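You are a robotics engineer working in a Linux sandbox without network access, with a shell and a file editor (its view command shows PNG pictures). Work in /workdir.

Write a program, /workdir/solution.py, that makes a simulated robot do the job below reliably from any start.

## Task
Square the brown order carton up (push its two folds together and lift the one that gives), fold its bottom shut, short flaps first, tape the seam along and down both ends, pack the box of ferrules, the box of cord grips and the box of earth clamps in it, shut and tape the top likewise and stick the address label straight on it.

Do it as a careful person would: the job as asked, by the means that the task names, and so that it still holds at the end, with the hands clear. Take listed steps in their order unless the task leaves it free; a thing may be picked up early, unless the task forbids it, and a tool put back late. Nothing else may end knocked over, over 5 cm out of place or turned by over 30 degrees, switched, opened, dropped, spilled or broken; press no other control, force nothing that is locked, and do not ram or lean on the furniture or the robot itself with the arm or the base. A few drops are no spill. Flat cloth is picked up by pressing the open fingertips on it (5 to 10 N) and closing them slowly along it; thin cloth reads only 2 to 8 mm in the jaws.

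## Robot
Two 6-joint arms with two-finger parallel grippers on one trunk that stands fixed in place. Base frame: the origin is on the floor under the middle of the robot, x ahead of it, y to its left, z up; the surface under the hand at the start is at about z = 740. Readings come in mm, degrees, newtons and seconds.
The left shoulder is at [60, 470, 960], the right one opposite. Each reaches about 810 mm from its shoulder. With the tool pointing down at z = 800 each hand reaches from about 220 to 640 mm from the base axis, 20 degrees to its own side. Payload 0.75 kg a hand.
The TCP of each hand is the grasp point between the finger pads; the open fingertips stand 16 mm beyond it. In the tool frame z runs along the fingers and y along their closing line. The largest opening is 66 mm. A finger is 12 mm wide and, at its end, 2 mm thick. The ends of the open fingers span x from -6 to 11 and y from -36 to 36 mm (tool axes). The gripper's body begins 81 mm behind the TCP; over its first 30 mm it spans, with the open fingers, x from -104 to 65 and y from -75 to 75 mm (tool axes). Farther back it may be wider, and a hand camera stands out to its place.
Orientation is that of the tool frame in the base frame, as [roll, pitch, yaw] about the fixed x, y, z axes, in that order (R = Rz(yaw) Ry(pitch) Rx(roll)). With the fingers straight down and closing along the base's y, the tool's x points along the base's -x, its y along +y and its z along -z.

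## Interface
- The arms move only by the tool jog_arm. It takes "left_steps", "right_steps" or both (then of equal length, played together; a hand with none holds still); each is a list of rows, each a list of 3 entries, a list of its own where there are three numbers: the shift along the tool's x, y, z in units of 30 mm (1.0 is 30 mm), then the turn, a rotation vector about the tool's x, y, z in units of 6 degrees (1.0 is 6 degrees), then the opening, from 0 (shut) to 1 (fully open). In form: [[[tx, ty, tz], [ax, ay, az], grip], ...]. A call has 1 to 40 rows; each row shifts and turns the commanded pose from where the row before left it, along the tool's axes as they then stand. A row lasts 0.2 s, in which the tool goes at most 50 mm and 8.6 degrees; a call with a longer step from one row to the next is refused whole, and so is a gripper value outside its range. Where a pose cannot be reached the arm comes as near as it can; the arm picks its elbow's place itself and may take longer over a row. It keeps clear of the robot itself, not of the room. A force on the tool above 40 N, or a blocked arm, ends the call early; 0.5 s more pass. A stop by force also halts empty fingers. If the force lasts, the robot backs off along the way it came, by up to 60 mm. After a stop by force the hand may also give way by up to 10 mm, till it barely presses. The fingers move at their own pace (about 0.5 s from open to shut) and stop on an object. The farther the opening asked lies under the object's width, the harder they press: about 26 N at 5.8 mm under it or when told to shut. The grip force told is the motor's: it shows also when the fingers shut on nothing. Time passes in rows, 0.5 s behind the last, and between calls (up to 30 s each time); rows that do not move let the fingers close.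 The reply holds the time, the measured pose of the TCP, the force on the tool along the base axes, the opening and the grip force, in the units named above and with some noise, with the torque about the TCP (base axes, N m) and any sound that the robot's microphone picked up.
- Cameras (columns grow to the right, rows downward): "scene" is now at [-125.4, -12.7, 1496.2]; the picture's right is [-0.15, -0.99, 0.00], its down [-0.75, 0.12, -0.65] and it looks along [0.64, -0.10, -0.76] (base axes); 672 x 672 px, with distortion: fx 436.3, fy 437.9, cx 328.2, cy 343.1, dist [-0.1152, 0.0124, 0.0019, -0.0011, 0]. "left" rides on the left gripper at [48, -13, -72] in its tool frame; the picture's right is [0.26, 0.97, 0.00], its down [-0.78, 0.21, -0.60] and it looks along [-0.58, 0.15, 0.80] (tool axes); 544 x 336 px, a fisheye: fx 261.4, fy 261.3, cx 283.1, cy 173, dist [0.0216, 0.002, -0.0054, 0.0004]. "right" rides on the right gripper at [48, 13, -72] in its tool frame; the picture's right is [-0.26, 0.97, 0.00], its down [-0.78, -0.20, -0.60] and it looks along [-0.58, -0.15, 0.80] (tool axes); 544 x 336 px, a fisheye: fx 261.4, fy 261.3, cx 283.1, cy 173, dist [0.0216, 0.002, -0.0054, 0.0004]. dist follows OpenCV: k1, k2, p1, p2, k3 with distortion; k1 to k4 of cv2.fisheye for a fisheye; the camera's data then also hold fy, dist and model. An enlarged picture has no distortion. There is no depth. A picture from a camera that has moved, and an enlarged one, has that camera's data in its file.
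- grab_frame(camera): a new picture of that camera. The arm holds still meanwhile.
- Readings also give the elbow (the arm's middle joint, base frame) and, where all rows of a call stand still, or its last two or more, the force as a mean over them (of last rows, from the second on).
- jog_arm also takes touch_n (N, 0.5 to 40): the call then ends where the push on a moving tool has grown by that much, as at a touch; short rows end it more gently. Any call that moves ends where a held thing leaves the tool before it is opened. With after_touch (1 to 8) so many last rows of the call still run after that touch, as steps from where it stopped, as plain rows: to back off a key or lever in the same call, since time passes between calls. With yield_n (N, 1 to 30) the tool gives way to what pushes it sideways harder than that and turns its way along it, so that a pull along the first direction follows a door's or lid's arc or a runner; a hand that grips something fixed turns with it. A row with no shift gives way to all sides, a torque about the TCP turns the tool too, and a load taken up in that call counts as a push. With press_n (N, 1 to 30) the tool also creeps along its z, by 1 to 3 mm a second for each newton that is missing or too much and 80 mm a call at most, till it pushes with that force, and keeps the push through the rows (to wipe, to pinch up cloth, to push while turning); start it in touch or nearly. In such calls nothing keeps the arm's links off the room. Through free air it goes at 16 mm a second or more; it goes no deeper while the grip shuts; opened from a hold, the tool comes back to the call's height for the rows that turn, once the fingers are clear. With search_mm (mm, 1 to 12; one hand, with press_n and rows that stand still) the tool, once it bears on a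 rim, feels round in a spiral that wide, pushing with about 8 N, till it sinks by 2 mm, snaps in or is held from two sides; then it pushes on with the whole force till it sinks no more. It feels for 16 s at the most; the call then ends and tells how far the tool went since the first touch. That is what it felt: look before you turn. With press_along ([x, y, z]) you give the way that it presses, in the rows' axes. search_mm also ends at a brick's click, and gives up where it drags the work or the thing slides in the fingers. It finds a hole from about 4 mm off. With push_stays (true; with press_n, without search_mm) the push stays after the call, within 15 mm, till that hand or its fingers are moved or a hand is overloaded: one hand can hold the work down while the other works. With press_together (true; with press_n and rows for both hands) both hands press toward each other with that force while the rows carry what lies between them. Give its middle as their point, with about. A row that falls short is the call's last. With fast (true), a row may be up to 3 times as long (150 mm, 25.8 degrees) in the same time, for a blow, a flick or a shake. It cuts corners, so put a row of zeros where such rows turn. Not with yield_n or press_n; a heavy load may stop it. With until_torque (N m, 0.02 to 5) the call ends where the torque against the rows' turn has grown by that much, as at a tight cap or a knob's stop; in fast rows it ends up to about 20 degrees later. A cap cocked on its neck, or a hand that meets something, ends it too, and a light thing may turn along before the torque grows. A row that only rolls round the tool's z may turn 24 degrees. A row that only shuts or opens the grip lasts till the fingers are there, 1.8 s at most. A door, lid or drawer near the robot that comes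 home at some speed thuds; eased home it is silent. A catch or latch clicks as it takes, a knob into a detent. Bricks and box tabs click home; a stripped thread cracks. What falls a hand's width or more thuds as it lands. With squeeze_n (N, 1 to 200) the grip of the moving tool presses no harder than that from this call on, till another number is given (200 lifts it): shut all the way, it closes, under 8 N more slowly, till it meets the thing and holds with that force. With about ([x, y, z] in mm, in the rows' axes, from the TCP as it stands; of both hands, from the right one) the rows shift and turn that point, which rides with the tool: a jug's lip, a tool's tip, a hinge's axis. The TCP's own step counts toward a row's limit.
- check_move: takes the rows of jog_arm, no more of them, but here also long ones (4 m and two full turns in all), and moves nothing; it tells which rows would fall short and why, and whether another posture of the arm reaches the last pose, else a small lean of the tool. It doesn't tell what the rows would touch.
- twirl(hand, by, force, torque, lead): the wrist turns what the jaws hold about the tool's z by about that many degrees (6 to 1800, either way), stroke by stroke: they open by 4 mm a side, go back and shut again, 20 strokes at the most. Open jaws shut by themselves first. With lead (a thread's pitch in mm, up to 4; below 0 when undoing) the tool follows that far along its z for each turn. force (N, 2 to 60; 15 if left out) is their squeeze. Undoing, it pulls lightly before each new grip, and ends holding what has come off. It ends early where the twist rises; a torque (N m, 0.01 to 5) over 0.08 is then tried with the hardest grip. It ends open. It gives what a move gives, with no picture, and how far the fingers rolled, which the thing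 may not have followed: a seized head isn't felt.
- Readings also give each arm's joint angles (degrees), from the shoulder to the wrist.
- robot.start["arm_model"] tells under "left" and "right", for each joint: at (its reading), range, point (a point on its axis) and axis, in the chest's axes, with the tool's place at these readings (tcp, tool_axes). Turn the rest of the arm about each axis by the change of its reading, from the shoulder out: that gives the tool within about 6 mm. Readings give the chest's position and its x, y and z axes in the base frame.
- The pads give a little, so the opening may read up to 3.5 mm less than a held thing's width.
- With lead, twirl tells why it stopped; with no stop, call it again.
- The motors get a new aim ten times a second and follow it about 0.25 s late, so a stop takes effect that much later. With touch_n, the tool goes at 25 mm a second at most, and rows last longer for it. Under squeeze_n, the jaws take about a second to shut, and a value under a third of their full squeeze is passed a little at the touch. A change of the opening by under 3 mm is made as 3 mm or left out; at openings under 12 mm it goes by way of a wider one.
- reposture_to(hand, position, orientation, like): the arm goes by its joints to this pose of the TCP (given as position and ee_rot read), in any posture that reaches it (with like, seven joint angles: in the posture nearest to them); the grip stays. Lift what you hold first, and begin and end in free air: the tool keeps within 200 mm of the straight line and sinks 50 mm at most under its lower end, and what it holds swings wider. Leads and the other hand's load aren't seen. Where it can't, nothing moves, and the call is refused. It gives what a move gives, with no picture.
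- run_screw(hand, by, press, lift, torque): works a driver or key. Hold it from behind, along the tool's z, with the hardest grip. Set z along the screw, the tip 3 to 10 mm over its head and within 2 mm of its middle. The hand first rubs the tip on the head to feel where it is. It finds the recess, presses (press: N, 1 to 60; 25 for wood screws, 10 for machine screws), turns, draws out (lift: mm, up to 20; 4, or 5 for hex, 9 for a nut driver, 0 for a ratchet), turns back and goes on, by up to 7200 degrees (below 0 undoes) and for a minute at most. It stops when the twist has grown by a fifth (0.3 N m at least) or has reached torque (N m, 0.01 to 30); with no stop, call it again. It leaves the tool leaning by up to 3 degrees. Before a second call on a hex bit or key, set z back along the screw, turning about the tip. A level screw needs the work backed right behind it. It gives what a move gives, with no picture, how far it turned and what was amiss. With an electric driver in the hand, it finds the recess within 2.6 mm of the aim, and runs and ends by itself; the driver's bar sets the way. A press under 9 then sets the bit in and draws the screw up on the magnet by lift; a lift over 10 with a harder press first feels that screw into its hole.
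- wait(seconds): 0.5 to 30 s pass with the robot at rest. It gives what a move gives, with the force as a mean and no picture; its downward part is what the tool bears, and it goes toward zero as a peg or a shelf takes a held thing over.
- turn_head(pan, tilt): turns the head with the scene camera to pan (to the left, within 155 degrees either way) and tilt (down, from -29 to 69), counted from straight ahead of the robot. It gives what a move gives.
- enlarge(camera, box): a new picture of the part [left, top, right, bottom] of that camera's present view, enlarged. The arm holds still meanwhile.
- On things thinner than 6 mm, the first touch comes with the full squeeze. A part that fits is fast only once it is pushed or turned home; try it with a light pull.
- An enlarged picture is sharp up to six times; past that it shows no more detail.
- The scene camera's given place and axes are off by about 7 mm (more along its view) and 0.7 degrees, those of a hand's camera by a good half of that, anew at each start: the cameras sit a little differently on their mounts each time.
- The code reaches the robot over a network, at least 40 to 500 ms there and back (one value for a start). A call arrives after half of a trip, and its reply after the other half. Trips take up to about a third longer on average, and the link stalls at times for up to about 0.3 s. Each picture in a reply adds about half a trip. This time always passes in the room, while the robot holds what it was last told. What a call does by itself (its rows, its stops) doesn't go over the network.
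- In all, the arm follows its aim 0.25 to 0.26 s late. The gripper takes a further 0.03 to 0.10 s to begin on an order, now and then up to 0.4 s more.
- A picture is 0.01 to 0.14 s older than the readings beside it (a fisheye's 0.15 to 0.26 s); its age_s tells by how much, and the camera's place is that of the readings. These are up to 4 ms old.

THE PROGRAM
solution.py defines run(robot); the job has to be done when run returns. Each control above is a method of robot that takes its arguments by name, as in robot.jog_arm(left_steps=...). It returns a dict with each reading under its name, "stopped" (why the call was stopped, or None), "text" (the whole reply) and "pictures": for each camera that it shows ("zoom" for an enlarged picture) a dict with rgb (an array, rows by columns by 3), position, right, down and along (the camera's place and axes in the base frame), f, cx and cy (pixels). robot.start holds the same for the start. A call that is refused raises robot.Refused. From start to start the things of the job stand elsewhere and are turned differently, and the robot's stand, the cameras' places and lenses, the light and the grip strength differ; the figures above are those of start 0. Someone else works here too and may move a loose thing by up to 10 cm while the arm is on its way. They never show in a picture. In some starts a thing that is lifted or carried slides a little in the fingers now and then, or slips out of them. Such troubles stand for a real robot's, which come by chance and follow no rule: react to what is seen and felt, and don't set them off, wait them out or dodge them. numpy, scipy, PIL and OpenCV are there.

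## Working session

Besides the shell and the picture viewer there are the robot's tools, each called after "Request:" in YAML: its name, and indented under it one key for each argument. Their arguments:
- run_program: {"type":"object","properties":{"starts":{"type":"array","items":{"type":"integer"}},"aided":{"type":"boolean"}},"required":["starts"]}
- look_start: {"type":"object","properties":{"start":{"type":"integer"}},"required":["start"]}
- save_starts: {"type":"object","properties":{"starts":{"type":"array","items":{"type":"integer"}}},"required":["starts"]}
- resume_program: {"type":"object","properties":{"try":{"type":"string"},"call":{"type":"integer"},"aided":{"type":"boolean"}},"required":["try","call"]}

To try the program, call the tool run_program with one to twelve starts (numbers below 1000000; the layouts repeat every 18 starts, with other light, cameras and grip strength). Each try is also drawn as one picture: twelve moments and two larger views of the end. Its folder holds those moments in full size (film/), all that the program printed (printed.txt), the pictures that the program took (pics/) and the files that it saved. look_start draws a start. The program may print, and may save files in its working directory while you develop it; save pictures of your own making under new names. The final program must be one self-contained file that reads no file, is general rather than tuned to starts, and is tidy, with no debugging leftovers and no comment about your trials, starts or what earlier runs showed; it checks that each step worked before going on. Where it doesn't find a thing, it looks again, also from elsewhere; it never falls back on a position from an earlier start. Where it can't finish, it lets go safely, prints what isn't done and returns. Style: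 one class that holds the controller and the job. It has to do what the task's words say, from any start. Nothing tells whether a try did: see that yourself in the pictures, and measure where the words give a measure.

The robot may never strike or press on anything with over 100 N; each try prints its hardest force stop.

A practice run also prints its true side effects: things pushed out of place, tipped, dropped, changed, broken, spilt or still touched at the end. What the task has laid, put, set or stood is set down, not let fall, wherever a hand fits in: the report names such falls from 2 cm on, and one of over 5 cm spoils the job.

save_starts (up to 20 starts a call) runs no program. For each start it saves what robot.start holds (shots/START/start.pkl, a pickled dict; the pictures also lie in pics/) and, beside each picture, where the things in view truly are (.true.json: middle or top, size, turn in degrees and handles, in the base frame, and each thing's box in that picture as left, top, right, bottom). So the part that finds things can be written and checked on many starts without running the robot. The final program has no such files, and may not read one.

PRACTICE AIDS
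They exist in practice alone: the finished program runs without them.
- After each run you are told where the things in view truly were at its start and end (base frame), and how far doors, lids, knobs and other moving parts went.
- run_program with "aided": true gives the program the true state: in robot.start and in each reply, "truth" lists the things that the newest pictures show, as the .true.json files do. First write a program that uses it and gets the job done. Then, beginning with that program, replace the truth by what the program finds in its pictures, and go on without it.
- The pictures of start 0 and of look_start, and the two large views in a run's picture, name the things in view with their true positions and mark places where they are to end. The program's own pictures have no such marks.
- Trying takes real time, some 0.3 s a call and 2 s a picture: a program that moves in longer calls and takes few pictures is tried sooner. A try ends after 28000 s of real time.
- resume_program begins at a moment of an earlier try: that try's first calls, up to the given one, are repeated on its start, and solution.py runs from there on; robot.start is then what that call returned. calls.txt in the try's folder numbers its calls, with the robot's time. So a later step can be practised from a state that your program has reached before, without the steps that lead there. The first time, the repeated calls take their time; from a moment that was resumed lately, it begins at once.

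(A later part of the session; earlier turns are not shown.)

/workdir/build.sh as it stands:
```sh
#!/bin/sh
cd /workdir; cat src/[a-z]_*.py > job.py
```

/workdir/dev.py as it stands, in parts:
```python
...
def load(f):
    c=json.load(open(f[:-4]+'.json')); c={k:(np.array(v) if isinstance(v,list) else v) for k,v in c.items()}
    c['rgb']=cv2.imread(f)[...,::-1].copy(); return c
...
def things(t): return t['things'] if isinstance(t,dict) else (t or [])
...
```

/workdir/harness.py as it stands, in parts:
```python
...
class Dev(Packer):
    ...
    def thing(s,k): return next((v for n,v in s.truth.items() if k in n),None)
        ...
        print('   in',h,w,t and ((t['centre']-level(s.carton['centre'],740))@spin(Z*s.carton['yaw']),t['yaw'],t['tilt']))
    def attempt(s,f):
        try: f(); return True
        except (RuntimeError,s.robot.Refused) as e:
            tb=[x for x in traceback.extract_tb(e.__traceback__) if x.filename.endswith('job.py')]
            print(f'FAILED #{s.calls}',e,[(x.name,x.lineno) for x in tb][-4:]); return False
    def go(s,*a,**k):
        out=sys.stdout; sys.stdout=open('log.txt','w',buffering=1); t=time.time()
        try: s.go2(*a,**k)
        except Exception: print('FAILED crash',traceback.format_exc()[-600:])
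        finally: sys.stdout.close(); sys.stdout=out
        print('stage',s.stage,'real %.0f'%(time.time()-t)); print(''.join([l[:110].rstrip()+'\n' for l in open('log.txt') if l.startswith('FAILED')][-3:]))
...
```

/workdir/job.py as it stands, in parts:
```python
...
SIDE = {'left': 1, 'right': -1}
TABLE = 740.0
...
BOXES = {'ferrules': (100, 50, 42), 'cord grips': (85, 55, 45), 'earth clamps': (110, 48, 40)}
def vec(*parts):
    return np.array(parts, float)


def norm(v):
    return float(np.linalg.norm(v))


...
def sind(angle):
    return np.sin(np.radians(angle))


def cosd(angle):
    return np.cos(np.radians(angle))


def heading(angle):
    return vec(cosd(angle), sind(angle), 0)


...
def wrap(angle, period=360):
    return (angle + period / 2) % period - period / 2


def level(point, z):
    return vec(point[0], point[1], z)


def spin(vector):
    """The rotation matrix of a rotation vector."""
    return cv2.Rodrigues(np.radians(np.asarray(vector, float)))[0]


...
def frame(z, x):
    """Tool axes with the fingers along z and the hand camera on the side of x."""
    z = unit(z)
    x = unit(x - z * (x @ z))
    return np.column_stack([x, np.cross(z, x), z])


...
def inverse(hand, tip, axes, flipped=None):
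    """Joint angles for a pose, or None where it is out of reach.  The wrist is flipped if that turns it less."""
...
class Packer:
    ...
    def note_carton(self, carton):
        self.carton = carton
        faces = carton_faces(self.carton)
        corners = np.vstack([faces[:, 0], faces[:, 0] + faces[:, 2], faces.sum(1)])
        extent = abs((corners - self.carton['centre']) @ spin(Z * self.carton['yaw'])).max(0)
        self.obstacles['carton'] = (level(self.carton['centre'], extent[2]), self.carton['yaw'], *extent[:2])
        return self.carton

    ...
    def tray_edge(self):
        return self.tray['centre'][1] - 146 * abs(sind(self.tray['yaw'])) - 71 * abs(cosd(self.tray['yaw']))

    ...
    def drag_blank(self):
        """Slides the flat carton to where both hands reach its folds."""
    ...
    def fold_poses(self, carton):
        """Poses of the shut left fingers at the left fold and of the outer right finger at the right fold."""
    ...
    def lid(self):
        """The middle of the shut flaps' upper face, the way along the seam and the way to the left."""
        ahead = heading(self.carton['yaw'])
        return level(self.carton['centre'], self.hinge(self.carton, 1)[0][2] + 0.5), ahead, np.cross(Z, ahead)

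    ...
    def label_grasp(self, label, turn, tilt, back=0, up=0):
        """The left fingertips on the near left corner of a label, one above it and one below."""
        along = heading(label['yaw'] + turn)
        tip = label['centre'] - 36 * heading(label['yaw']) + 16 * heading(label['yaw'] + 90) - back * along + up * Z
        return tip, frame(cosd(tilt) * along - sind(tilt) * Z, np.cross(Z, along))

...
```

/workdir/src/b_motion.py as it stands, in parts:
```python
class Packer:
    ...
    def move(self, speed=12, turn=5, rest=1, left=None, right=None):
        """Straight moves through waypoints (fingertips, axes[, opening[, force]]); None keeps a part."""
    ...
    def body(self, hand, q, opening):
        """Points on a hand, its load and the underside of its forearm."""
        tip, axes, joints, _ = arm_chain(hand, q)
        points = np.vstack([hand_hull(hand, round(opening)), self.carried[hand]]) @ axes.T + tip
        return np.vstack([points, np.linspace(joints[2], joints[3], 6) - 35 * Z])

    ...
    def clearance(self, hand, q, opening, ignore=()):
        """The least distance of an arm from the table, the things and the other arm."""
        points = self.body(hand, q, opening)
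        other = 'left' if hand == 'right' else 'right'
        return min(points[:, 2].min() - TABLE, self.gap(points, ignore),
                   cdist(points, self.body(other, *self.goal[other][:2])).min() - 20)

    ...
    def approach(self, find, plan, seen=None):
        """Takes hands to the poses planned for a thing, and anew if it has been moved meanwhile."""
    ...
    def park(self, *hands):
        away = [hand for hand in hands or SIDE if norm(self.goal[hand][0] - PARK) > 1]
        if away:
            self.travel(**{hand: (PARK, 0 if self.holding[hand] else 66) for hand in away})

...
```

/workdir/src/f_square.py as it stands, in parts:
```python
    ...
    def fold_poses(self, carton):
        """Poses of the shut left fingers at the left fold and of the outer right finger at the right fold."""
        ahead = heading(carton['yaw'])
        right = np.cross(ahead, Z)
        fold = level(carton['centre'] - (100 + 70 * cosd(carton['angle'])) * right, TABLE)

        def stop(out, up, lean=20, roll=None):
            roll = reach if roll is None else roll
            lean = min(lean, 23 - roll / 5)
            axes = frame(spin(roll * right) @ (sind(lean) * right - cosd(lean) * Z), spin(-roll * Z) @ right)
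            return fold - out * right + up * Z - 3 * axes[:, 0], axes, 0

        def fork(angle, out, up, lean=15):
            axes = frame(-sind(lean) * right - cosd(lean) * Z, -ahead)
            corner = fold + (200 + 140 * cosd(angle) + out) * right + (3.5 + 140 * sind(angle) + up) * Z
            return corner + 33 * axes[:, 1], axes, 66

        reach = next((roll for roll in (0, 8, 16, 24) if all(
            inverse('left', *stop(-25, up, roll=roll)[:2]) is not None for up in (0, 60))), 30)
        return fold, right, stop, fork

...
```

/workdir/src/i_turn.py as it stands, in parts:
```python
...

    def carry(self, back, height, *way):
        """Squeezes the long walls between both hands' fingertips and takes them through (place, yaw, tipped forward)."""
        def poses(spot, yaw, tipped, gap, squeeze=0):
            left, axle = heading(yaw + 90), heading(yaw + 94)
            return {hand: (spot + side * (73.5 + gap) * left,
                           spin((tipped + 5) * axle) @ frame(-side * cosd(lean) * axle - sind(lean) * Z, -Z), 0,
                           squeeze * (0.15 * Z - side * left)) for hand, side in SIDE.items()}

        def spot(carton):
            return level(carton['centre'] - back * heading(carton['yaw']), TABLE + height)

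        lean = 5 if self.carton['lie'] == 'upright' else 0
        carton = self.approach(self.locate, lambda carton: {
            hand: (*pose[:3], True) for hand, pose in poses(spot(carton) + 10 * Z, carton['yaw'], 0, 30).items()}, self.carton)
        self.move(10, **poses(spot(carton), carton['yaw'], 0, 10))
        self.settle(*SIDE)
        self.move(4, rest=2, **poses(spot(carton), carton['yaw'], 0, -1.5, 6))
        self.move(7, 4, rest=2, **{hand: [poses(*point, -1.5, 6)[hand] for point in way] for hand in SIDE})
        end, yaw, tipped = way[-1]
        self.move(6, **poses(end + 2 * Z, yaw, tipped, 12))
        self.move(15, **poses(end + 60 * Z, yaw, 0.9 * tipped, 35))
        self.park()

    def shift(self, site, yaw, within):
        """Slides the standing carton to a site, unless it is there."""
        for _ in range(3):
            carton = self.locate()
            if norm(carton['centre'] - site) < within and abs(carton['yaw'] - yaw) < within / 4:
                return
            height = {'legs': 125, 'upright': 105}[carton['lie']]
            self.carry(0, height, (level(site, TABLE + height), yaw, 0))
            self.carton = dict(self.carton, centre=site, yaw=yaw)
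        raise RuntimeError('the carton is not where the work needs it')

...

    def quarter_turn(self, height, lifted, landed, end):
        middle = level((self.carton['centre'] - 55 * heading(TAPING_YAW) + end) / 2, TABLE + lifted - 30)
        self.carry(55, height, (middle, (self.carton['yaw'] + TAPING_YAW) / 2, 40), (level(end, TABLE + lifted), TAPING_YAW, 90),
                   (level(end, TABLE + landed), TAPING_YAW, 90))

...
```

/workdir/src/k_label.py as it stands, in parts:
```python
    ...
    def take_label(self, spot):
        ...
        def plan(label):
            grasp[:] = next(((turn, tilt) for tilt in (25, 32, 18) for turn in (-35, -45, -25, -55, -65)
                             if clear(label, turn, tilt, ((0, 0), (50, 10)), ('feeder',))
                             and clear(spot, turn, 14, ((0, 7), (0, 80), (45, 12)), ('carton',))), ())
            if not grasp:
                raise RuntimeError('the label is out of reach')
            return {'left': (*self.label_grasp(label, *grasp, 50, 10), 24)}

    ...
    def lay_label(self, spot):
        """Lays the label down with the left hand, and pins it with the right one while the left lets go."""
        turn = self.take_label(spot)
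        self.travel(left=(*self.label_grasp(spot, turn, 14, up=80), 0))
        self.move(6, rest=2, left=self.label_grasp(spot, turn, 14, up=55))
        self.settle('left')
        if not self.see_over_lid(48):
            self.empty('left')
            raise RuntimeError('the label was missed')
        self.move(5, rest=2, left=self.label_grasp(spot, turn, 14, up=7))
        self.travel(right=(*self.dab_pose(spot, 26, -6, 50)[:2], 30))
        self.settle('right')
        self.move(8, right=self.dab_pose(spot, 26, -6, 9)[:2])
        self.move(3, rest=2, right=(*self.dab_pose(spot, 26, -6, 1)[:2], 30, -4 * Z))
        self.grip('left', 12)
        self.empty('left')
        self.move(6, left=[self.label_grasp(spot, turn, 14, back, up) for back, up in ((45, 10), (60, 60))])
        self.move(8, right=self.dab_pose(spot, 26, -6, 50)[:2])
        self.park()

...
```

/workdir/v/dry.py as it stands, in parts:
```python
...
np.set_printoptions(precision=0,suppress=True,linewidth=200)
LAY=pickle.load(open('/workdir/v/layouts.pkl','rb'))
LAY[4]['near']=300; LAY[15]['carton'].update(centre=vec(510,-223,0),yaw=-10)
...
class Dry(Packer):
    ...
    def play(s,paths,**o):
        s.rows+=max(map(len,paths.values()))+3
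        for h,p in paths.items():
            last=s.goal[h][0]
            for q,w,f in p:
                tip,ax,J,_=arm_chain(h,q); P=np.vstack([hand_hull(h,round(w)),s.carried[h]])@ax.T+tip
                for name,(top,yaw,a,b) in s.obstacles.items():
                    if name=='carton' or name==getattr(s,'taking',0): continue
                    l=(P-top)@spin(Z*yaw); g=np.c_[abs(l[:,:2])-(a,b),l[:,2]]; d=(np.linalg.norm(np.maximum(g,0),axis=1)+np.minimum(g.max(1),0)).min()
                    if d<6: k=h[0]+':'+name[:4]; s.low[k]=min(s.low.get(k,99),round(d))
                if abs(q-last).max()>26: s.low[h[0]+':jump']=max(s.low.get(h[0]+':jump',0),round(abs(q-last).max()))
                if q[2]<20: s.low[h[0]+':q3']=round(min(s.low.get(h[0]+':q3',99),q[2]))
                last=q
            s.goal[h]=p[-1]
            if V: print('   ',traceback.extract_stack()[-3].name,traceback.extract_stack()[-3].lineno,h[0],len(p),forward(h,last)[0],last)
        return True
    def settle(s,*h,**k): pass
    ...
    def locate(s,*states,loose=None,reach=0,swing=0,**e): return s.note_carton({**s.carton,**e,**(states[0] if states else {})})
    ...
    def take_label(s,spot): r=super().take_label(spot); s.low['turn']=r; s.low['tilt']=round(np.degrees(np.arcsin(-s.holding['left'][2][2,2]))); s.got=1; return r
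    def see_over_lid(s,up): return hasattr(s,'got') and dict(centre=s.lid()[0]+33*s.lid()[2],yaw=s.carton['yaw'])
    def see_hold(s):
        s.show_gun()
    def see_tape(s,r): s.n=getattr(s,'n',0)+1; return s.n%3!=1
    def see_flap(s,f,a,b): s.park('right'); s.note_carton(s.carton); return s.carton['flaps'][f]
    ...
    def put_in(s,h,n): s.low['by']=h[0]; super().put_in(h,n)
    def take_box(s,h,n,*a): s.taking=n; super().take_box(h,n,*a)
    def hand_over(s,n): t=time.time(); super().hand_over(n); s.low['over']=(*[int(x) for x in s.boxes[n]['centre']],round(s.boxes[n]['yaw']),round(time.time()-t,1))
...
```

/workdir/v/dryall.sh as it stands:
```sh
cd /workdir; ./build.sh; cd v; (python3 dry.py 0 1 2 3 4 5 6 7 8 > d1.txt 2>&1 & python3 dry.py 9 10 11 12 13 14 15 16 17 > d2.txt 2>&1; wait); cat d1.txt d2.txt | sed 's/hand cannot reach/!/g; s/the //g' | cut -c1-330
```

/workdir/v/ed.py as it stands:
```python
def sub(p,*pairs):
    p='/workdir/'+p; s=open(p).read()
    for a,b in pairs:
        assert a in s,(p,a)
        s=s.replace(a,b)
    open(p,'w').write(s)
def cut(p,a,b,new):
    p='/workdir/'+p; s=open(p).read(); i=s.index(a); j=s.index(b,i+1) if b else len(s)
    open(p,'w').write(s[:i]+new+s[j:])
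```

```bash
cd /workdir; python3 - <<'E'
import sys; sys.path.insert(0,'/workdir/v')
from ed import *
cut('src/i_turn.py','    def carry(','    def shift(','''    def squeeze_poses(self, spot, yaw, tipped, gap, squeeze=0):
        """The shut fingertips of both hands on the long walls, either side of a spot."""
        lean = 5 if self.carton['lie'] == 'upright' else 0
        left, axle = heading(yaw + 90), heading(yaw + 94)
        return {hand: (spot + side * (73.5 + gap) * left,
                       spin((tipped + 5) * axle) @ frame(-side * cosd(lean) * axle - sind(lean) * Z, -Z), 0,
                       squeeze * (0.15 * Z - side * left)) for hand, side in SIDE.items()}

    def carry(self, back, height, *way):
        """Squeezes the long walls between both hands' fingertips and takes them through (place, yaw, tipped forward)."""
        def spot(carton):
            return level(carton['centre'] - back * heading(carton['yaw']), TABLE + height)

        poses = self.squeeze_poses
        carton = self.approach(self.locate, lambda carton: {
            hand: (*pose[:3], True) for hand, pose in poses(spot(carton) + 10 * Z, carton['yaw'], 0, 30).items()}, self.carton)
        self.move(10, **poses(spot(carton), carton['yaw'], 0, 10))
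        self.settle(*SIDE)
        self.move(4, rest=2, **poses(spot(carton), carton['yaw'], 0, -1.5, 6))
        self.move(7, 4, rest=2, **{hand: [poses(*point, -1.5, 6)[hand] for point in way] for hand in SIDE})
        end, yaw, tipped = way[-1]
        self.move(6, **poses(end + 2 * Z, yaw, tipped, 12))
        self.move(15, **poses(end + 60 * Z, yaw, 0.9 * tipped, 30))
        self.park()

''')
cut('src/i_turn.py','    def quarter_turn(',None,'''    def turning_site(self):
        """A place and a heading at which both hands can turn the carton over, clear of the other things."""
        def room(site, yaw):
            ahead, least = heading(yaw), np.inf
            for along, height, tipped, gap in ((16, 114, 90, 12), (16, 114, 90, -6), (35, 255, 90, -6), (35, 216, 81, 30),
                                               (-20, 122, 0, -6), (-20, 132, 0, 30)):
                for hand, pose in self.squeeze_poses(level(site + along * ahead, TABLE + height), yaw, tipped, gap).items():
                    q = inverse(hand, *pose[:2], True)
                    if q is None or q[2] < 15:
                        return -np.inf
                    least = min(least, self.gap(self.body(hand, q, 0), ('carton',)))
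            return least

        best = vec(max(335, self.near + 95), self.tray_edge() - 192, 0)
        choices = [(best + vec(x, y, 0), yaw) for y in range(0, 57, 8) for x in (0, -12, 12, 24, 36) for yaw in (0, -3, -6, -9)]
        return max(choices, key=lambda choice: min(room(*choice), 5))

    def quarter_turn(self, height, lifted, landed, end, yaw):
        middle = level((self.carton['centre'] - 55 * heading(yaw) + end) / 2, TABLE + lifted - 30)
        self.carry(55, height, (middle, (self.carton['yaw'] + yaw) / 2, 40), (level(end, TABLE + lifted), yaw, 90),
                   (level(end, TABLE + landed), yaw, 90))

    def turn_over(self):
        self.locate()
        site, yaw = self.turning_site()
        if self.carton['lie'] == 'legs':
            end = site + 35 * heading(yaw)
            self.quarter_turn(125.5, 255, 156, end, yaw)
            self.locate({'lie': 'side', 'flaps': [0] * 4, 'angle': 180 - self.carton['angle'], 'centre': end, 'yaw': yaw}, {})
        if self.carton['lie'] == 'side':
            self.quarter_turn(122, 230, 114, site + 16 * heading(yaw), yaw)
            self.locate({'lie': 'upright', 'centre': site, 'yaw': yaw}, {})
        if self.carton['lie'] != 'upright':
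            raise RuntimeError('the carton is not upright')
''')
sub('v/dry.py',("    def take_box(s","    def turning_site(s): t=time.time(); r=super().turning_site(); s.low['site']=(*[int(x) for x in r[0][:2]],r[1],round(time.time()-t,1)); return r\n    def take_box(s"),
("if d<6: k=h[0]+':'+name[:4]; s.low[k]=min(s.low.get(k,99),round(d))","""if d<6 and not(name=='tray' and (d>3 or s.holding[h])):
                        k=h[0]+':'+name[:4]; s.low[k]=min(s.low.get(k,99),round(d))
                        if V and d<1: i=(np.linalg.norm(np.maximum(g,0),axis=1)+np.minimum(g.max(1),0)).argmin(); print('        hit',k,round(d),(P[i]-tip)@ax,P[i])"""))
E
./build.sh; cd v; V=1 python3 dry.py 13 | cut -c1-150 | grep -A1 hit | uniq | head -40;  V=4 python3 dry.py 13 | cut -c1-250 | grep -A1 "hit r:pla\|^13" | uniq | head -20; python3 dry.py 4 0 16 10
```

```text
        hit l:ferr -1 [-20.  50. -88.] [267. -64. 785.]
    feel 45 l 2 [ 335. -128.  740.] [ 72.  61.  55. -33.  41. 153.]
        hit r:roll -1 [-24. -60. -66.] [ 357. -542.  797.]
    feel 45 r 2 [ 333. -467.  749.] [-11.  18. 136.  29.  32. -36.]
        hit l:ferr -2 [-20.  50. -88.] [267. -66. 784.]
        hit l:ferr -3 [-20.  50. -88.] [267. -68. 783.]
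        hit l:ferr -3 [-20.  50. -88.] [267. -69. 783.]
    push_folds 1000 l 5 [ 335. -133.  738.] [ 72.  63.  53. -33.  42. 152.]
--
        hit l:ferr -2 [-20.  50. -88.] [267. -70. 783.]
        hit l:ferr -1 [-20.  50. -88.] [267. -72. 783.]
        hit l:ferr 0 [-20.  50. -88.] [267. -73. 783.]
    push_folds 1002 l 5 [ 335. -137.  738.] [ 72.  64.  50. -32.  44. 151.]
--
        hit l:ferr 0 [-20.  50. -88.] [267. -73. 783.]
        hit l:ferr -1 [-20.  50. -88.] [267. -72. 783.]
        hit l:ferr -1 [-20.  50. -88.] [267. -71. 783.]
        hit l:ferr -2 [-20.  50. -88.] [267. -67. 784.]
        hit l:ferr -1 [-20.  50. -88.] [267. -63. 785.]
        hit l:ferr 0 [-24.  27. -66.] [296. -72. 781.]
    push_folds 1010 l 7 [ 335. -123.  742.] [ 72.  60.  58. -34.  41. 154.]
        hit r:plat -1 [ 93.  14. -69.] [ 174. -641.  815.]
    put_gun_back 1265 r 5 [ 290. -633.  824.] [ -64.    3.  150.   74.   41. -139.]
--
13 1142s/7 1:l:ferr=-3,r:roll=-1 4:r:plat=-1 6:r:plat=-1 7:site=(335, -272, -3, 0.8),l:cord=6 8:by=r 9:by=r 10:by=r 12:r:plat=-1 13:l:plat=5 14:r:plat=-1 15:hide=13,l:clot=5,turn=-35,tilt=25
4 1146s/7 1:l:ferr=3 7:site=(395, -248, 0, 0.7) 8:by=r 9:by=r 10:over=(418, 6, 784, 2, 0.1),by=r 15:hide=10,turn=-35,tilt=25
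0 1134s/7 7:site=(335, -246, 0, 1.3) 8:by=r 9:by=r 10:by=r 13:l:plat=5 15:hide=14,turn=-35,tilt=25
16 1138s/7 7:site=(335, -248, 0, 1.3) 8:by=r 9:by=r 10:by=r 13:l:plat=5 15:hide=7,turn=-35,tilt=25
10 1056s/7 7:site=(335, -222, 0, 1.3) 8:by=r 9:by=r 10:over=(344, 42, 784, -89, 0.2),by=r 13:l:plat=5 15:hide=10,turn=-25,tilt=25,l:plat=2
```

```bash
cd /workdir; python3 - <<'E'
import sys; sys.path.insert(0,'/workdir/v')
from ed import *
sub('src/f_square.py',
("""        def stop(out, up, lean=20, roll=None):
            roll = reach if roll is None else roll
            lean = min(lean, 23 - roll / 5)
            axes = frame(spin(roll * right) @ (sind(lean) * right - cosd(lean) * Z), spin(-roll * Z) @ right)
""","""        def stop(out, up, lean=20, slant=None):
            roll, twist = slant or reach
            lean = min(lean, 23 - roll / 5)
            axes = frame(spin(roll * right) @ (sind(lean) * right - cosd(lean) * Z), spin(-twist * Z) @ right)
"""),
("""        reach = next((roll for roll in (0, 8, 16, 24) if all(
            inverse('left', *stop(-25, up, roll=roll)[:2]) is not None for up in (0, 60))), 30)
""","""        reach = next((slant for slant in ((0, 0), (8, 8), (8, 18), (12, 26), (18, 26), (24, 26)) if all(
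            inverse('left', *stop(-25, up, slant=slant)[:2]) is not None for up in (0, 60))), (30, 30))
"""))
E
./build.sh; cd v; python3 dry.py 13 4 0 16; cat > e2.py <<'E'
from dry import *
d=Dry(15); 
for k in BOXES: del d.obstacles[k]
d.note_carton(dict(lie='upright',centre=vec(360,-150,0),yaw=-10,angle=90,flaps=[90]*4))
print(d.obstacles['cloth'],d.label)
for tilt in(18,25,32,40):
  for turn in (-5,-15,-25,-35,-45,-55,-65):
    o=[]
    for way in((0,0),(50,10)):
        p=d.label_grasp(d.label,turn,tilt,*way); q=inverse('left',*p)
        o.append(None if q is None else (q.round(),round(d.clearance('left',q,24,('feeder',))),round(d.clearance('left',q,24,('feeder','cloth')))))
    print(tilt,turn,o)
spot=dict(centre=d.lid()[0]+33*d.lid()[2],yaw=-10)
for turn in (-5,-15,-25,-35,-45,-55,-65):
    o=[]
    for way in((0,7),(0,80),(45,12)):
        p=d.label_grasp(spot,turn,14,*way); q=inverse('left',*p)
        o.append(None if q is None else (q.round(),round(d.clearance('left',q,24,('carton',)))))
    print(turn,o)
E
python3 e2.py | sed 's/array//g'
```

```text
13 1142s/7 1:l:ferr=-3,r:roll=-1 4:r:plat=-1 6:r:plat=-1 7:site=(335, -272, -3, 0.8),l:cord=6 8:by=r 9:by=r 10:by=r 12:r:plat=-1 13:l:plat=5 14:r:plat=-1 15:hide=13,l:clot=5,turn=-35,tilt=25
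4 1146s/7 1:l:ferr=3 7:site=(395, -248, 0, 0.7) 8:by=r 9:by=r 10:over=(418, 6, 784, 2, 0.1),by=r 15:hide=10,turn=-35,tilt=25
0 1134s/8 7:site=(335, -246, 0, 1.4) 8:by=r 9:by=r 10:by=r 13:l:plat=5 15:hide=14,turn=-35,tilt=25
16 1138s/7 7:site=(335, -248, 0, 1.3) 8:by=r 9:by=r 10:by=r 13:l:plat=5 15:hide=7,turn=-35,tilt=25
(([636., 454., 855.]), 0, 150, 130) {'centre': ([555., 250., 815.]), 'yaw': -11.0}
18 -5 [(([ 28.,  35., 130.,  14., -57., -94.]), 14, 23), (([ 31.,  31., 140.,  16., -63., -93.]), 30, 39)]
18 -15 [(([ 22.,  35., 130.,  -5., -57., -89.]), 3, 31), (([ 21.,  30., 141.,  -6., -63., -89.]), 20, 41)]
18 -25 [(([ 15.,  35., 129., -24., -57., -83.]), -3, 31), (([ 11.,  31., 139., -27., -63., -85.]), 9, 41)]
18 -35 [(([  9.,  36., 125., -43., -58., -77.]), -17, 31), (([  3.,  32., 134., -47., -62., -79.]), 1, 41)]
18 -45 [(([  5.,  38., 119., -60., -59., -70.]), -33, 31), (([ -2.,  34., 126., 114.,  63., 109.]), -7, 41)]
18 -55 [(([  2.,  41., 112., 105.,  62., 118.]), -34, 31), (([ -6.,  37., 117.,  99.,  66., 117.]), -24, 41)]
18 -65 [(([ -0.,  44., 104.,  92.,  67., 124.]), -34, 31), (([ -7.,  41., 107.,  86.,  71., 124.]), -34, 41)]
25 -5 [(([ 28.,  31., 129.,  15., -45., -96.]), 12, 36), (([ 30.,  25., 139.,  17., -50., -95.]), 29, 50)]
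25 -15 [(([ 22.,  31., 129.,  -6., -45., -88.]), 5, 44), (([ 21.,  25., 140.,  -6., -50., -88.]), 20, 54)]
25 -25 [(([ 16.,  31., 128., -26., -45., -80.]), -4, 44), (([ 12.,  26., 138., -29., -50., -81.]), 10, 54)]
25 -35 [(([ 10.,  32., 124., -46., -47., -71.]), -16, 44), (([  4.,  27., 133., -50., -51., -73.]), 2, 54)]
25 -45 [(([  6.,  34., 119., -65., -50., -63.]), -23, 44), (([ -1.,  30., 126., 110.,  54., 115.]), -7, 54)]
25 -55 [(([  3.,  37., 112., 100.,  55., 124.]), -30, 44), (([ -4.,  33., 117.,  94.,  59., 123.]), -17, 54)]
25 -65 [(([  1.,  40., 104.,  87.,  61., 130.]), -32, 44), (([ -6.,  38., 107.,  81.,  65., 129.]), -33, 54)]
32 -5 [(([ 27.,  27., 127.,  18., -33., -99.]), 16, 49), (([ 30.,  21., 137.,  19., -37., -98.]), 29, 63)]
32 -15 [(([ 22.,  27., 127.,  -7., -32., -87.]), 8, 58), (([ 21.,  21., 138.,  -7., -37., -87.]), 19, 68)]
32 -25 [(([ 16.,  28., 126., -31., -34., -74.]), -1, 58), (([ 13.,  22., 136., -33., -38., -76.]), 10, 68)]
32 -35 [(([ 11.,  29., 123., -53., -37., -63.]), -12, 58), (([  6.,  23., 132., -56., -41., -66.]), 0, 68)]
32 -45 [(([  7.,  31., 118., 108.,  42., 126.]), -18, 58), (([  1.,  26., 125., 104.,  46., 123.]), -6, 68)]
32 -55 [(([  5.,  34., 111.,  92.,  48., 132.]), -30, 58), (([ -2.,  30., 117.,  88.,  52., 130.]), -17, 68)]
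32 -65 [(([  3.,  37., 104.,  80.,  55., 137.]), -32, 58), (([ -4.,  34., 107.,  76.,  60., 135.]), -31, 68)]
40 -5 [(([  27.,   25.,  123.,   26.,  -19., -108.]), 17, 64), (([  29.,   18.,  134.,   26.,  -23., -106.]), 27, 69)]
40 -15 [(([ 22.,  25., 123., -10., -18., -83.]), 7, 64), (([ 21.,  17., 135., -10., -22., -84.]), 17, 72)]
40 -25 [(([ 17.,  25., 122., -43., -21., -61.]), -3, 64), (([ 14.,  18., 133., -43., -25., -65.]), 7, 74)]
40 -35 [(([ 13.,  26., 119., 112.,  27., 133.]), -11, 64), (([  8.,  20., 129., 112.,  30., 129.]), 3, 74)]
40 -45 [(([  9.,  28., 115.,  94.,  34., 141.]), -18, 64), (([  3.,  23., 123.,  92.,  38., 137.]), -6, 74)]
40 -55 [(([  7.,  31., 110.,  81.,  42., 145.]), -28, 64), (([  0.,  27., 115.,  78.,  46., 142.]), -17, 74)]
40 -65 [(([  5.,  34., 103.,  71.,  50., 147.]), -28, 64), (([ -2.,  31., 106.,  67.,  54., 144.]), -29, 74)]
-5 [(([ 82.,  53.,  73., -92.,  63.,  34.]), 29), (([ 82.,  45.,  74., -88.,  64.,  25.]), 64), (([ 87.,  50.,  79., -90.,  67.,  37.]), -11)]
-15 [(([  80.,   48.,   84., -104.,   55.,   42.]), 33), (([ 80.,  39.,  84., -98.,  54.,  32.]), 66), (([  85.,   44.,   92., -102.,   59.,   45.]), -8)]
-25 [(([  77.,   44.,   92.,   61.,  -48., -128.]), 35), (([  77.,   35.,   93., -111.,   44.,   40.]), 70), (([  81.,   40.,  101.,   62.,  -53., -125.]), 4)]
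-35 [(([  74.,   42.,   98.,   43.,  -43., -117.]), 35), (([  74.,   32.,   99.,   51.,  -37., -127.]), 78), (([  77.,   36.,  109.,   43.,  -48., -114.]), 21)]
-45 [(([  69.,   40.,  102.,   22.,  -40., -103.]), 35), (([  69.,   30.,  102.,   27.,  -31., -110.]), 88), (([  71.,   35.,  113.,   22.,  -45., -102.]), 39)]
-55 [(([ 64.,  40., 103.,  -1., -39., -89.]), 38), (([ 64.,  29., 104.,  -2., -29., -89.]), 103), (([ 64.,  34., 115.,  -1., -45., -89.]), 39)]
-65 [(([ 59.,  40., 102., -24., -40., -75.]), 41), (([ 59.,  30., 102., -30., -32., -67.]), 111), (([ 57.,  35., 113., -24., -46., -77.]), 43)]
```

```bash
cd /workdir; python3 - <<'E'
import sys; sys.path.insert(0,'/workdir/v')
from ed import *
sub('src/f_square.py',("stop(-25, up, slant=slant)","stop(-14, up, slant=slant)"))
sub('src/k_label.py',("for tilt in (25, 32, 18) for turn in (-35, -45, -25, -55, -65)","for tilt in (25, 32) for turn in (-35, -45, -25, -55, -15, -65, -5)"),
("((0, 7), (0, 80), (45, 12))","((0, 7), (0, 80), (30, 10))"),("((45, 10), (60, 60))","((30, 10), (40, 65))"))
E
./build.sh; sh v/dryall.sh | grep -v '^(\|^None' | sed 's/,turn=-35,tilt=25//; s/[0-9]*:by=/ /g; s/13:l:plat=5//'; cd v; V=1 python3 dry.py 13 | grep "push_folds.* l "|sed -n 3,5p
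```

```text
0 1134s/8 7:site=(335, -246, 0, 1.3)  r  r  r  15:hide=14
1 1028s/7 1:l:ferr=5 7:site=(349, -98, 0, 1.2)  l  l  l  15:hide=23
2 1057s/7 7:site=(349, -138, 0, 1.3)  l  l  l  15:hide=16
3 1021s/7 1:l:ferr=6 7:site=(335, -148, 0, 1.3)  l  l  l  15:hide=14
4 1145s/7 1:l:ferr=0 7:site=(395, -248, 0, 0.7)  r  r 10:over=(418, 6, 784, 2, 0.1),by=r 15:hide=10
5 1032s/7 7:site=(335, -95, 0, 1.4)  l  l  l  15:hide=17
6 1040s/7 1:l:eart=6 7:site=(335, -175, 0, 1.3) 8:over=(290, -30, 782, -38, 0.4),by=r  r  r  15:hide=16
7 1033s/7 1:l:ferr=6 7:site=(335, -198, 0, 1.4)  r  r 10:over=(340, 42, 784, 2, 0.2),by=r  15:hide=13
8 1040s/7 7:site=(335, -100, 0, 1.4)  l  l  l  15:hide=18
9 1054s/7 7:site=(335, -148, 0, 1.4)  l  l  l  15:hide=15
10 1055s/7 7:site=(335, -222, 0, 1.3)  r  r 10:over=(344, 42, 784, -89, 0.2),by=r  15:hide=10,turn=-25,tilt=25
11 1025s/6 7:site=(335, -48, 0, 1.3)  l  l  l  15:hide=20
12 1038s/7 7:site=(335, -199, 0, 1.5)  r  r 10:over=(366, 42, 784, 2, 0.2),by=r  15:hide=5
13 1142s/7 1:l:ferr=-3,r:roll=-1 4:r:plat=-1 6:r:plat=-1 7:site=(335, -272, -3, 0.8),l:cord=6  r  r  r 12:r:plat=-1  14:r:plat=-1 15:hide=13,l:clot=5
14 1040s/7 7:site=(335, -93, 0, 1.4)  l  l  l  15:hide=25,turn=-45,tilt=25
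15 1110s/9 7:site=(335, -213, 0, 1.4)  r 9:over=(478, -6, 785, 84, 1.7),by=r 10:over=(358, 54, 784, 90, 0.3),by=r  15:hide=11,l:clot=3,turn=-15,tilt=25,l:plat=4
16 1138s/8 7:site=(335, -248, 0, 1.4)  r  r  r  15:hide=7
17 1029s/7 1:l:ferr=6 7:site=(353, -79, 0, 1.4)  l  l  l  15:hide=16
    push_folds 1002 l 5 [ 335. -137.  738.] [ 72.  64.  50. -32.  44. 151.]
    push_folds 1008 l 5 [ 335. -137.  738.] [ 72.  64.  50. -32.  44. 151.]
    push_folds 1008 l 7 [ 335. -137.  738.] [ 72.  64.  50. -32.  44. 151.]
```

```bash
cd /workdir; python3 - <<'E'
import sys; sys.path.insert(0,'/workdir/v')
from ed import *
cut('src/f_square.py',"        reach = next((slant","        return fold, right","""        def room(slant):
            joints = [inverse('left', *stop(out, up, 24, slant)[:2]) for out, up in ((-18, 0), (-18, 60), (12, -2), (2, -2))]
            if any(q is None or abs(q[5]) > 166 for q in joints):
                return -np.inf
            return min(self.gap(self.body('left', q, 0), ('carton', 'tray')) for q in joints)

        reach = max(itertools.product((0, 8, 16, 24, 30), (0, 8, 16, 24)), key=lambda slant: min(room(slant), 4))
""")
E
./build.sh; cd v; for n in 13 4 0 16 10 3; do V=1 python3 dry.py $n | grep "push_folds.* l \|^[0-9]" | sed -n '3p;$p' | cut -c1-90; done
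```

```text
13 19s/0 [1 FAIL push_folds:1005 the left hand cannot reach [ 333. -133.  737.]]
    push_folds 1007 l 5 [405. -97. 737.] [ 60.  62.  50.  -4.  42. 149.]
4 1146s/7 1:l:ferr=5 7:site=(395, -248, 0, 0.7) 8:by=r 9:by=r 10:over=(418, 6, 784, 2, 0.1
    push_folds 1007 l 5 [325. -95. 737.] [ 62.  58.  58.  13.  47. 144.]
0 1134s/8 7:site=(335, -246, 0, 1.3) 8:by=r 9:by=r 10:by=r 13:l:plat=5 15:hide=14,turn=-35
    push_folds 1007 l 5 [331. -97. 737.] [ 61.  59.  56.  13.  49. 144.]
16 1138s/7 7:site=(335, -248, 0, 1.3) 8:by=r 9:by=r 10:by=r 13:l:plat=5 15:hide=7,turn=-35
    push_folds 1007 l 5 [325. -71. 737.] [ 60.  53.  67.  14.  43. 141.]
10 1055s/7 7:site=(335, -222, 0, 1.3) 8:by=r 9:by=r 10:over=(344, 42, 784, -89, 0.2),by=r 
    push_folds 1007 l 5 [325.   3. 737.] [ 56.  43.  89.  20.  33. 130.]
3 1021s/7 1:l:ferr=6 7:site=(335, -148, 0, 1.3) 8:by=l 9:by=l 10:by=l 13:l:plat=5 15:hide=
```

```bash
cd /workdir/v; cat > e3.py <<'E'
from dry import *
d=Dry(13); d.drag_blank(); fold,right,stop,fork=d.fold_poses(d.carton)
for slant in itertools.product((8,16,24,30,36),(0,8,16,24,32)):
    J=[inverse('left',*stop(o,u,24,slant)[:2]) for o,u in((-18,0),(-10,0),(12,-2),(2,-2))]
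    print(slant,[None if q is None else (int(q[1]),int(q[2]),int(q[5]),round(d.gap(d.body('left',q,0),('carton','tray')))) for q in J])
E
python3 e3.py
```

```text
(8, 0) [None, None, (62, 49, 151, 10), (65, 43, 152, 11)]
(8, 8) [None, None, (62, 49, 142, 7), (65, 43, 143, 15)]
(8, 16) [None, None, (62, 48, 134, 4), (65, 43, 135, 9)]
(8, 24) [None, None, (62, 48, 126, 2), (65, 42, 127, 6)]
(8, 32) [None, None, (62, 48, 118, 4), (65, 42, 119, 4)]
(16, 0) [None, (67, 39, 159, 12), (61, 52, 160, 10), (63, 47, 160, 10)]
(16, 8) [None, (67, 39, 151, 15), (61, 52, 152, 8), (63, 47, 151, 13)]
(16, 16) [None, (67, 39, 143, 15), (61, 52, 144, 5), (63, 46, 143, 10)]
(16, 24) [None, (67, 39, 135, 5), (61, 52, 136, 3), (63, 46, 136, 4)]
(16, 32) [None, (67, 38, 128, 0), (61, 51, 128, -2), (64, 46, 128, -2)]
(24, 0) [None, (66, 42, 168, 9), (60, 54, 170, 7), (63, 49, 169, 7)]
(24, 8) [None, (66, 42, 160, 14), (60, 54, 163, 3), (63, 49, 162, 12)]
(24, 16) [None, (66, 42, 153, 19), (60, 54, 155, 1), (63, 49, 154, 7)]
(24, 24) [None, (66, 42, 145, 13), (60, 54, 148, 2), (63, 49, 147, 3)]
(24, 32) [None, (66, 41, 138, 5), (61, 54, 141, 2), (63, 49, 140, 2)]
(30, 0) [None, None, None, None]
(30, 8) [None, (66, 43, 167, 12), None, (63, 50, 170, 10)]
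(30, 16) [None, (66, 43, 160, 19), (61, 55, 165, 3), (63, 50, 163, 10)]
(30, 24) [None, (66, 43, 154, 17), (61, 55, 158, -2), (63, 50, 156, 5)]
(30, 32) [None, (67, 43, 147, 11), (61, 55, 151, -3), (63, 50, 149, 1)]
(36, 0) [None, None, None, None]
(36, 8) [None, None, None, None]
(36, 16) [None, (67, 43, 168, 16), None, (64, 50, 171, 14)]
(36, 24) [None, (67, 43, 161, 20), (62, 55, 167, 4), (64, 50, 165, 8)]
(36, 32) [None, (67, 43, 155, 15), (62, 55, 161, 0), (64, 50, 158, 3)]
```

```bash
cd /workdir; sed -i 's/((-18, 0), (-18, 60), (12, -2), (2, -2))/((-9, 0), (-9, 60), (12, -2), (2, -2))/' src/f_square.py; ./build.sh; cd v; for n in 13 4 ; do V=1 python3 dry.py $n | grep "push_folds.* l \|^[0-9]" | sed -n '3p;$p' | cut -c1-120; done; python3 - <<'E'
import pickle
s=pickle.load(open('/workdir/shots/0/start.pkl','rb')); print([j['range'] for j in s['arm_model']['left']['joints']] if 'joints' in s['arm_model']['left'] else s['arm_model']['left'])
E
cd ..; python3 - <<'E'
import sys; sys.path.insert(0,'/workdir/v')
from ed import *
sub('harness.py',("    def attempt(s,f):","""    def see_over_lid(s,up):
        r=super().see_over_lid(up); t=s.thing('address label'); top,a,l=s.lid()
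        print(f'   #{s.calls} label up {up}',r and ((r['centre']-top)@np.c_[a,l],round(wrap(r['yaw']-s.carton['yaw'],180),1)),'true',t and ((t['centre']-top)@np.c_[a,l,Z],round(wrap(t['yaw']+90-s.carton['yaw'],180),1),t['tilt'])); return r
    def attempt(s,f):"""))
E
cat > solution.py <<'E'
import sys; sys.path.insert(0,'/workdir')
from harness import *
def run(robot):
    d=Dev(robot); d.verbose=('crease','put_in','stick_label','lay_label','take_label','swivel','stroke','wedge'); d.go(tries=3)
E
python3 -c "import solution"
```

```text
    push_folds 1007 l 5 [ 333. -137.  737.] [ 68.  64.  48.  -9.  45. 160.]
13 1143s/7 1:r:roll=-1 4:r:plat=-1 6:r:plat=-1 7:site=(335, -272, -3, 0.8),l:cord=6 8:by=r 9:by=r 10:by=r 12:r:plat=-1 1
    push_folds 1007 l 5 [405. -97. 737.] [ 60.  62.  50.  -4.  42. 149.]
4 1146s/7 1:l:ferr=5 7:site=(395, -248, 0, 0.7) 8:by=r 9:by=r 10:over=(418, 6, 784, 2, 0.1),by=r 15:hide=10,turn=-35,til
{'at': [52.71, 19.94, 0.0, 73.95, 0.0, 87.07, 52.48], 'range': [[-175.0, 175.0], [-104.0, 70.0], [0.0, 0.0], [2.0, 178.0], [-175.0, 175.0], [-105.0, 126.0], [-175.0, 175.0]], 'point': [[60.0, 470.0, -48.0], [60.0, 470.0, 0.0], [60.0, 470.0, 0.0], [155.9, 344.1, 261.7], [276.8, 185.3, 248.1], [337.3, 106.0, 241.4], [336.2, 107.4, 136.6]], 'axis': [[0.0, 0.0, -1.0], [0.7955, 0.6059, 0.0], [0.0, 0.0, 0.0], [0.7955, 0.6059, 0.0], [-0.6045, 0.7937, 0.0678], [0.7955, 0.6059, 0.0], [0.0102, -0.0133, 0.9999]], 'slides': [False, False, False, False, False, False, False], 'tcp': [335.3, 108.6, 41.6], 'tool_axes': [[-1.0, 0.003, 0.0094], [0.0031, 0.9999, 0.0133], [-0.0094, 0.0133, -0.9999]]}
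```

Request:
run_program:
  starts: [18,19,21,22,23,24,26,28,29,30,31,33]
  aided: true

```text
start 18: the program ran to its end; ended at 475 s after 215 calls; force stops 2, the hardest at 42 N; side effects: none; picture: runs/094_start18/film.png
truly, at the start (base frame, mm): brown order carton middle [408.0, -176.0, 742.0], turned -93.0 degrees; box of ferrules middle [296.0, 17.0, 765.0], turned -86.0 degrees; brown order carton inside top [358.0, -173.0, 813.0], turned -93.0 degrees; box of cord grips middle [388.0, 19.0, 766.0], turned -93.0 degrees; box of earth clamps middle [480.0, 20.0, 764.0], turned -87.0 degrees; address label middle [476.0, 187.0, 815.0], turned -93.0 degrees; order tray middle [388.0, 19.0, 745.0], turned -89.0 degrees; brown order carton left bottom flap middle [322.0, -141.0, 748.0], turned to 0.0 degrees (shut 90.0, open 0.0); brown order carton front bottom flap middle [317.0, -171.0, 742.0], turned to 0.0 degrees (shut 90.0, open 0.0); brown order carton left wall middle [409.0, -146.0, 748.0], turned to 2.0 degrees (shut 90.0, open 0.0); label feeder middle [509.0, 185.0, 777.0], turned -93.0 degrees; brown order carton back bottom flap middle [309.0, -311.0, 751.0], turned to 0.0 degrees (shut 90.0, open 0.0); brown order carton back wall middle [401.0, -315.0, 751.0], turned to 178.0 degrees (shut 90.0, open 0.0); brown order carton left top flap middle [497.0, -150.0, 748.0], turned to 0.0 degrees (shut 90.0, open 0.0); brown order carton front top flap middle [499.0, -180.0, 742.0], turned to 0.0 degrees (shut 90.0, open 0.0); brown order carton back top flap middle [492.0, -320.0, 751.0], turned to 0.0 degrees (shut 90.0, open 0.0)
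truly, at the end (base frame, mm): brown order carton middle [358.0, -253.0, 866.0], turned -170.0 degrees; box of ferrules middle [296.0, 17.0, 765.0], turned -86.0 degrees; brown order carton inside top [371.0, -324.0, 916.0], turned -170.0 degrees; box of cord grips middle [388.0, 19.0, 766.0], turned -93.0 degrees; box of earth clamps middle [480.0, 20.0, 764.0], turned -87.0 degrees; address label middle [476.0, 187.0, 815.0], turned -93.0 degrees; brown order carton back bottom flap middle [377.0, -397.0, 958.0], turned to -1.4 degrees (shut 90.0, open 0.0); brown order carton right bottom flap middle [302.0, -338.0, 919.0], turned to 88.6 degrees (shut 90.0, open 0.0); brown order carton back wall middle [377.0, -396.0, 866.0], turned to 92.8 degrees (shut 90.0, open 0.0); brown order carton front bottom flap middle [362.0, -278.0, 947.0], turned to 45.1 degrees (shut 90.0, open 0.0); brown order carton right wall middle [267.0, -342.0, 866.0], turned to 87.2 degrees (shut 90.0, open 0.0); brown order carton left bottom flap middle [432.0, -311.0, 917.0], turned to 91.7 degrees (shut 90.0, open 0.0); brown order carton left wall middle [468.0, -307.0, 866.0], turned to 87.2 degrees (shut 90.0, open 0.0); brown order carton back top flap middle [377.0, -395.0, 775.0], turned to 1.7 degrees (shut 90.0, open 0.0); brown order carton right top flap middle [267.0, -342.0, 779.0], turned to -0.0 degrees (shut 90.0, open 0.0); brown order carton front top flap middle [358.0, -253.0, 775.0], turned to -1.0 degrees (shut 90.0, open 0.0)
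truly, parts that move: brown order carton left bottom flap turns from 90 (shut) to 0 (open) degrees: 0 at the start, 0 to 163.1 on the way, 91.7 at the end; brown order carton front bottom flap turns from 90 (shut) to 0 (open) degrees: 0 at the start, 0 to 90.3 on the way, 45.1 at the end; brown order carton left wall turns from 90 (shut) to 0 (open) degrees: 2 at the start, 2 to 135.1 on the way, 87.2 at the end; brown order carton back bottom flap turns from 90 (shut) to 0 (open) degrees: 0 at the start, -10.1 to 7.5 on the way, -1.4 at the end; brown order carton back wall turns from 90 (shut) to 0 (open) degrees: 178 at the start, 45 to 178 on the way, 92.8 at the end; brown order carton left top flap turns from 90 (shut) to 0 (open) degrees: 0 at the start, 0 to 0 on the way, -0 at the end; brown order carton front top flap turns from 90 (shut) to 0 (open) degrees: 0 at the start, -5.4 to 9.9 on the way, -1 at the end; brown order carton back top flap turns from 90 (shut) to 0 (open) degrees: 0 at the start, -0.4 to 9 on the way, 1.7 at the end
stage 3 real 677
FAILED #164 a hand was stopped [('fold_flaps', 1172), ('fold_over', 1130), ('wedge', 1123), ('move', 406)]
FAILED #203 a hand was stopped [('fold_flaps', 1172), ('fold_over', 1130), ('wedge', 1123), ('move', 406)]
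FAILED #215 the left hand cannot reach [ 360. -299.  996.] [('fold_flaps', 1173), ('hold_flaps', 1150), ('trav

start 19: the program ran to its end; ended at 541 s after 236 calls; force stops 1, the hardest at 44 N; side effects: none; picture: runs/094_start19/film.png
truly, at the start (base frame, mm): brown order carton middle [436.0, -50.0, 742.0], turned -93.0 degrees; box of ferrules middle [349.0, 165.0, 765.0], turned -87.0 degrees; brown order carton inside top [386.0, -48.0, 813.0], turned -93.0 degrees; box of cord grips middle [441.0, 165.0, 766.0], turned -94.0 degrees; box of earth clamps middle [533.0, 165.0, 764.0], turned -88.0 degrees; address label middle [519.0, 340.0, 815.0], turned -106.0 degrees; order tray middle [441.0, 165.0, 745.0], turned -90.0 degrees; label feeder middle [551.0, 331.0, 777.0], turned -106.0 degrees; brown order carton left bottom flap middle [350.0, -16.0, 748.0], turned to 0.0 degrees (shut 90.0, open 0.0); brown order carton front bottom flap middle [345.0, -46.0, 742.0], turned to 0.0 degrees (shut 90.0, open 0.0); brown order carton back bottom flap middle [338.0, -186.0, 751.0], turned to 0.0 degrees (shut 90.0, open 0.0); brown order carton left wall middle [437.0, -20.0, 748.0], turned to 2.0 degrees (shut 90.0, open 0.0); brown order carton back wall middle [429.0, -190.0, 751.0], turned to 178.0 degrees (shut 90.0, open 0.0); brown order carton left top flap middle [525.0, -24.0, 748.0], turned to 0.0 degrees (shut 90.0, open 0.0); brown order carton front top flap middle [527.0, -55.0, 742.0], turned to 0.0 degrees (shut 90.0, open 0.0); brown order carton back top flap middle [520.0, -194.0, 751.0], turned to 0.0 degrees (shut 90.0, open 0.0)
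truly, at the end (base frame, mm): brown order carton middle [347.0, -196.0, 866.0], turned -176.0 degrees; box of ferrules middle [349.0, 165.0, 765.0], turned -87.0 degrees; brown order carton inside top [353.0, -267.0, 916.0], turned -176.0 degrees; box of cord grips middle [441.0, 165.0, 766.0], turned -94.0 degrees; box of earth clamps middle [533.0, 165.0, 764.0], turned -88.0 degrees; address label middle [519.0, 340.0, 815.0], turned -106.0 degrees; brown order carton back bottom flap middle [350.0, -323.0, 954.0], turned to 26.6 degrees (shut 90.0, open 0.0); brown order carton back wall middle [352.0, -339.0, 866.0], turned to 92.8 degrees (shut 90.0, open 0.0); brown order carton right bottom flap middle [284.0, -274.0, 918.0], turned to 90.6 degrees (shut 90.0, open 0.0); brown order carton front bottom flap middle [350.0, -224.0, 943.0], turned to 53.2 degrees (shut 90.0, open 0.0); brown order carton left bottom flap middle [415.0, -261.0, 916.0], turned to 93.2 degrees (shut 90.0, open 0.0); brown order carton right wall middle [248.0, -275.0, 866.0], turned to 87.2 degrees (shut 90.0, open 0.0); brown order carton back top flap middle [352.0, -340.0, 775.0], turned to -0.7 degrees (shut 90.0, open 0.0); brown order carton left wall middle [451.0, -260.0, 866.0], turned to 87.2 degrees (shut 90.0, open 0.0); brown order carton right top flap middle [248.0, -275.0, 779.0], turned to -0.0 degrees (shut 90.0, open 0.0); green tape gun middle [466.0, -402.0, 769.0], turned 14.0 degrees
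truly, parts that move: brown order carton left bottom flap turns from 90 (shut) to 0 (open) degrees: 0 at the start, 0 to 162.6 on the way, 93.2 at the end; brown order carton front bottom flap turns from 90 (shut) to 0 (open) degrees: 0 at the start, 0 to 90.4 on the way, 53.2 at the end; brown order carton back bottom flap turns from 90 (shut) to 0 (open) degrees: 0 at the start, -10.4 to 28.7 on the way, 26.6 at the end; brown order carton left wall turns from 90 (shut) to 0 (open) degrees: 2 at the start, 2 to 135 on the way, 87.2 at the end; brown order carton back wall turns from 90 (shut) to 0 (open) degrees: 178 at the start, 45 to 178 on the way, 92.8 at the end; brown order carton left top flap turns from 90 (shut) to 0 (open) degrees: 0 at the start, 0 to 0.6 on the way, 0.6 at the end; brown order carton front top flap turns from 90 (shut) to 0 (open) degrees: 0 at the start, -9.6 to 19.1 on the way, 8.2 at the end; brown order carton back top flap turns from 90 (shut) to 0 (open) degrees: 0 at the start, -3 to 13.6 on the way, -0.7 at the end
stage 3 real 716
FAILED #166 a hand was stopped [('fold_flaps', 1172), ('fold_over', 1130), ('wedge', 1123), ('move', 406)]
FAILED #213 a flap does not fold [('fold_flaps', 1172), ('fold_over', 1133)]
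FAILED #236 a long flap stands too high [('fold_flaps', 1179)]

start 21: the program ran to its end; ended at 32 s after 27 calls; force stops 0; side effects: none; picture: runs/094_start21/film.png
truly, at the start (base frame, mm): brown order carton middle [385.0, -100.0, 742.0], turned -75.0 degrees; box of ferrules middle [299.0, 115.0, 765.0], turned -87.0 degrees; brown order carton inside top [337.0, -113.0, 813.0], turned -75.0 degrees; box of cord grips middle [391.0, 115.0, 766.0], turned -94.0 degrees; box of earth clamps middle [483.0, 115.0, 764.0], turned -88.0 degrees; address label middle [470.0, 266.0, 815.0], turned -87.0 degrees; label feeder middle [503.0, 268.0, 777.0], turned -87.0 degrees; order tray middle [391.0, 115.0, 745.0], turned -90.0 degrees; brown order carton left bottom flap middle [293.0, -93.0, 748.0], turned to 0.0 degrees (shut 90.0, open 0.0); brown order carton front bottom flap middle [297.0, -124.0, 742.0], turned to 0.0 degrees (shut 90.0, open 0.0); brown order carton left wall middle [377.0, -71.0, 748.0], turned to 2.0 degrees (shut 90.0, open 0.0); brown order carton back bottom flap middle [333.0, -259.0, 751.0], turned to 0.0 degrees (shut 90.0, open 0.0); brown order carton back wall middle [421.0, -235.0, 751.0], turned to 178.0 degrees (shut 90.0, open 0.0); brown order carton left top flap middle [462.0, -48.0, 748.0], turned to 0.0 degrees (shut 90.0, open 0.0); brown order carton front top flap middle [473.0, -76.0, 742.0], turned to 0.0 degrees (shut 90.0, open 0.0); brown order carton back top flap middle [510.0, -211.0, 751.0], turned to 0.0 degrees (shut 90.0, open 0.0)
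truly, at the end (base frame, mm): brown order carton middle [385.0, -100.0, 742.0], turned -75.0 degrees; box of ferrules middle [299.0, 115.0, 765.0], turned -87.0 degrees; brown order carton inside top [337.0, -113.0, 813.0], turned -75.0 degrees; box of cord grips middle [391.0, 115.0, 766.0], turned -94.0 degrees; box of earth clamps middle [483.0, 115.0, 764.0], turned -88.0 degrees; address label middle [470.0, 266.0, 815.0], turned -87.0 degrees; green tape gun middle [511.0, -467.0, 769.0], turned 3.0 degrees; brown order carton back bottom flap middle [333.0, -259.0, 751.0], turned to 0.0 degrees (shut 90.0, open 0.0); orange work t-shirt middle [573.0, 519.0, 780.0], its own corners (two of the hem, then the upper outer ends) [[451.0, 522.0, 742.0], [582.0, 531.0, 742.0], [475.0, 406.0, 749.0], [488.0, 583.0, 741.0]], the middle of its top edge [688.0, 493.0, 745.0], 14% lying open; label feeder middle [503.0, 268.0, 777.0], turned -87.0 degrees; brown order carton back wall middle [421.0, -235.0, 751.0], turned to 178.0 degrees (shut 90.0, open 0.0)
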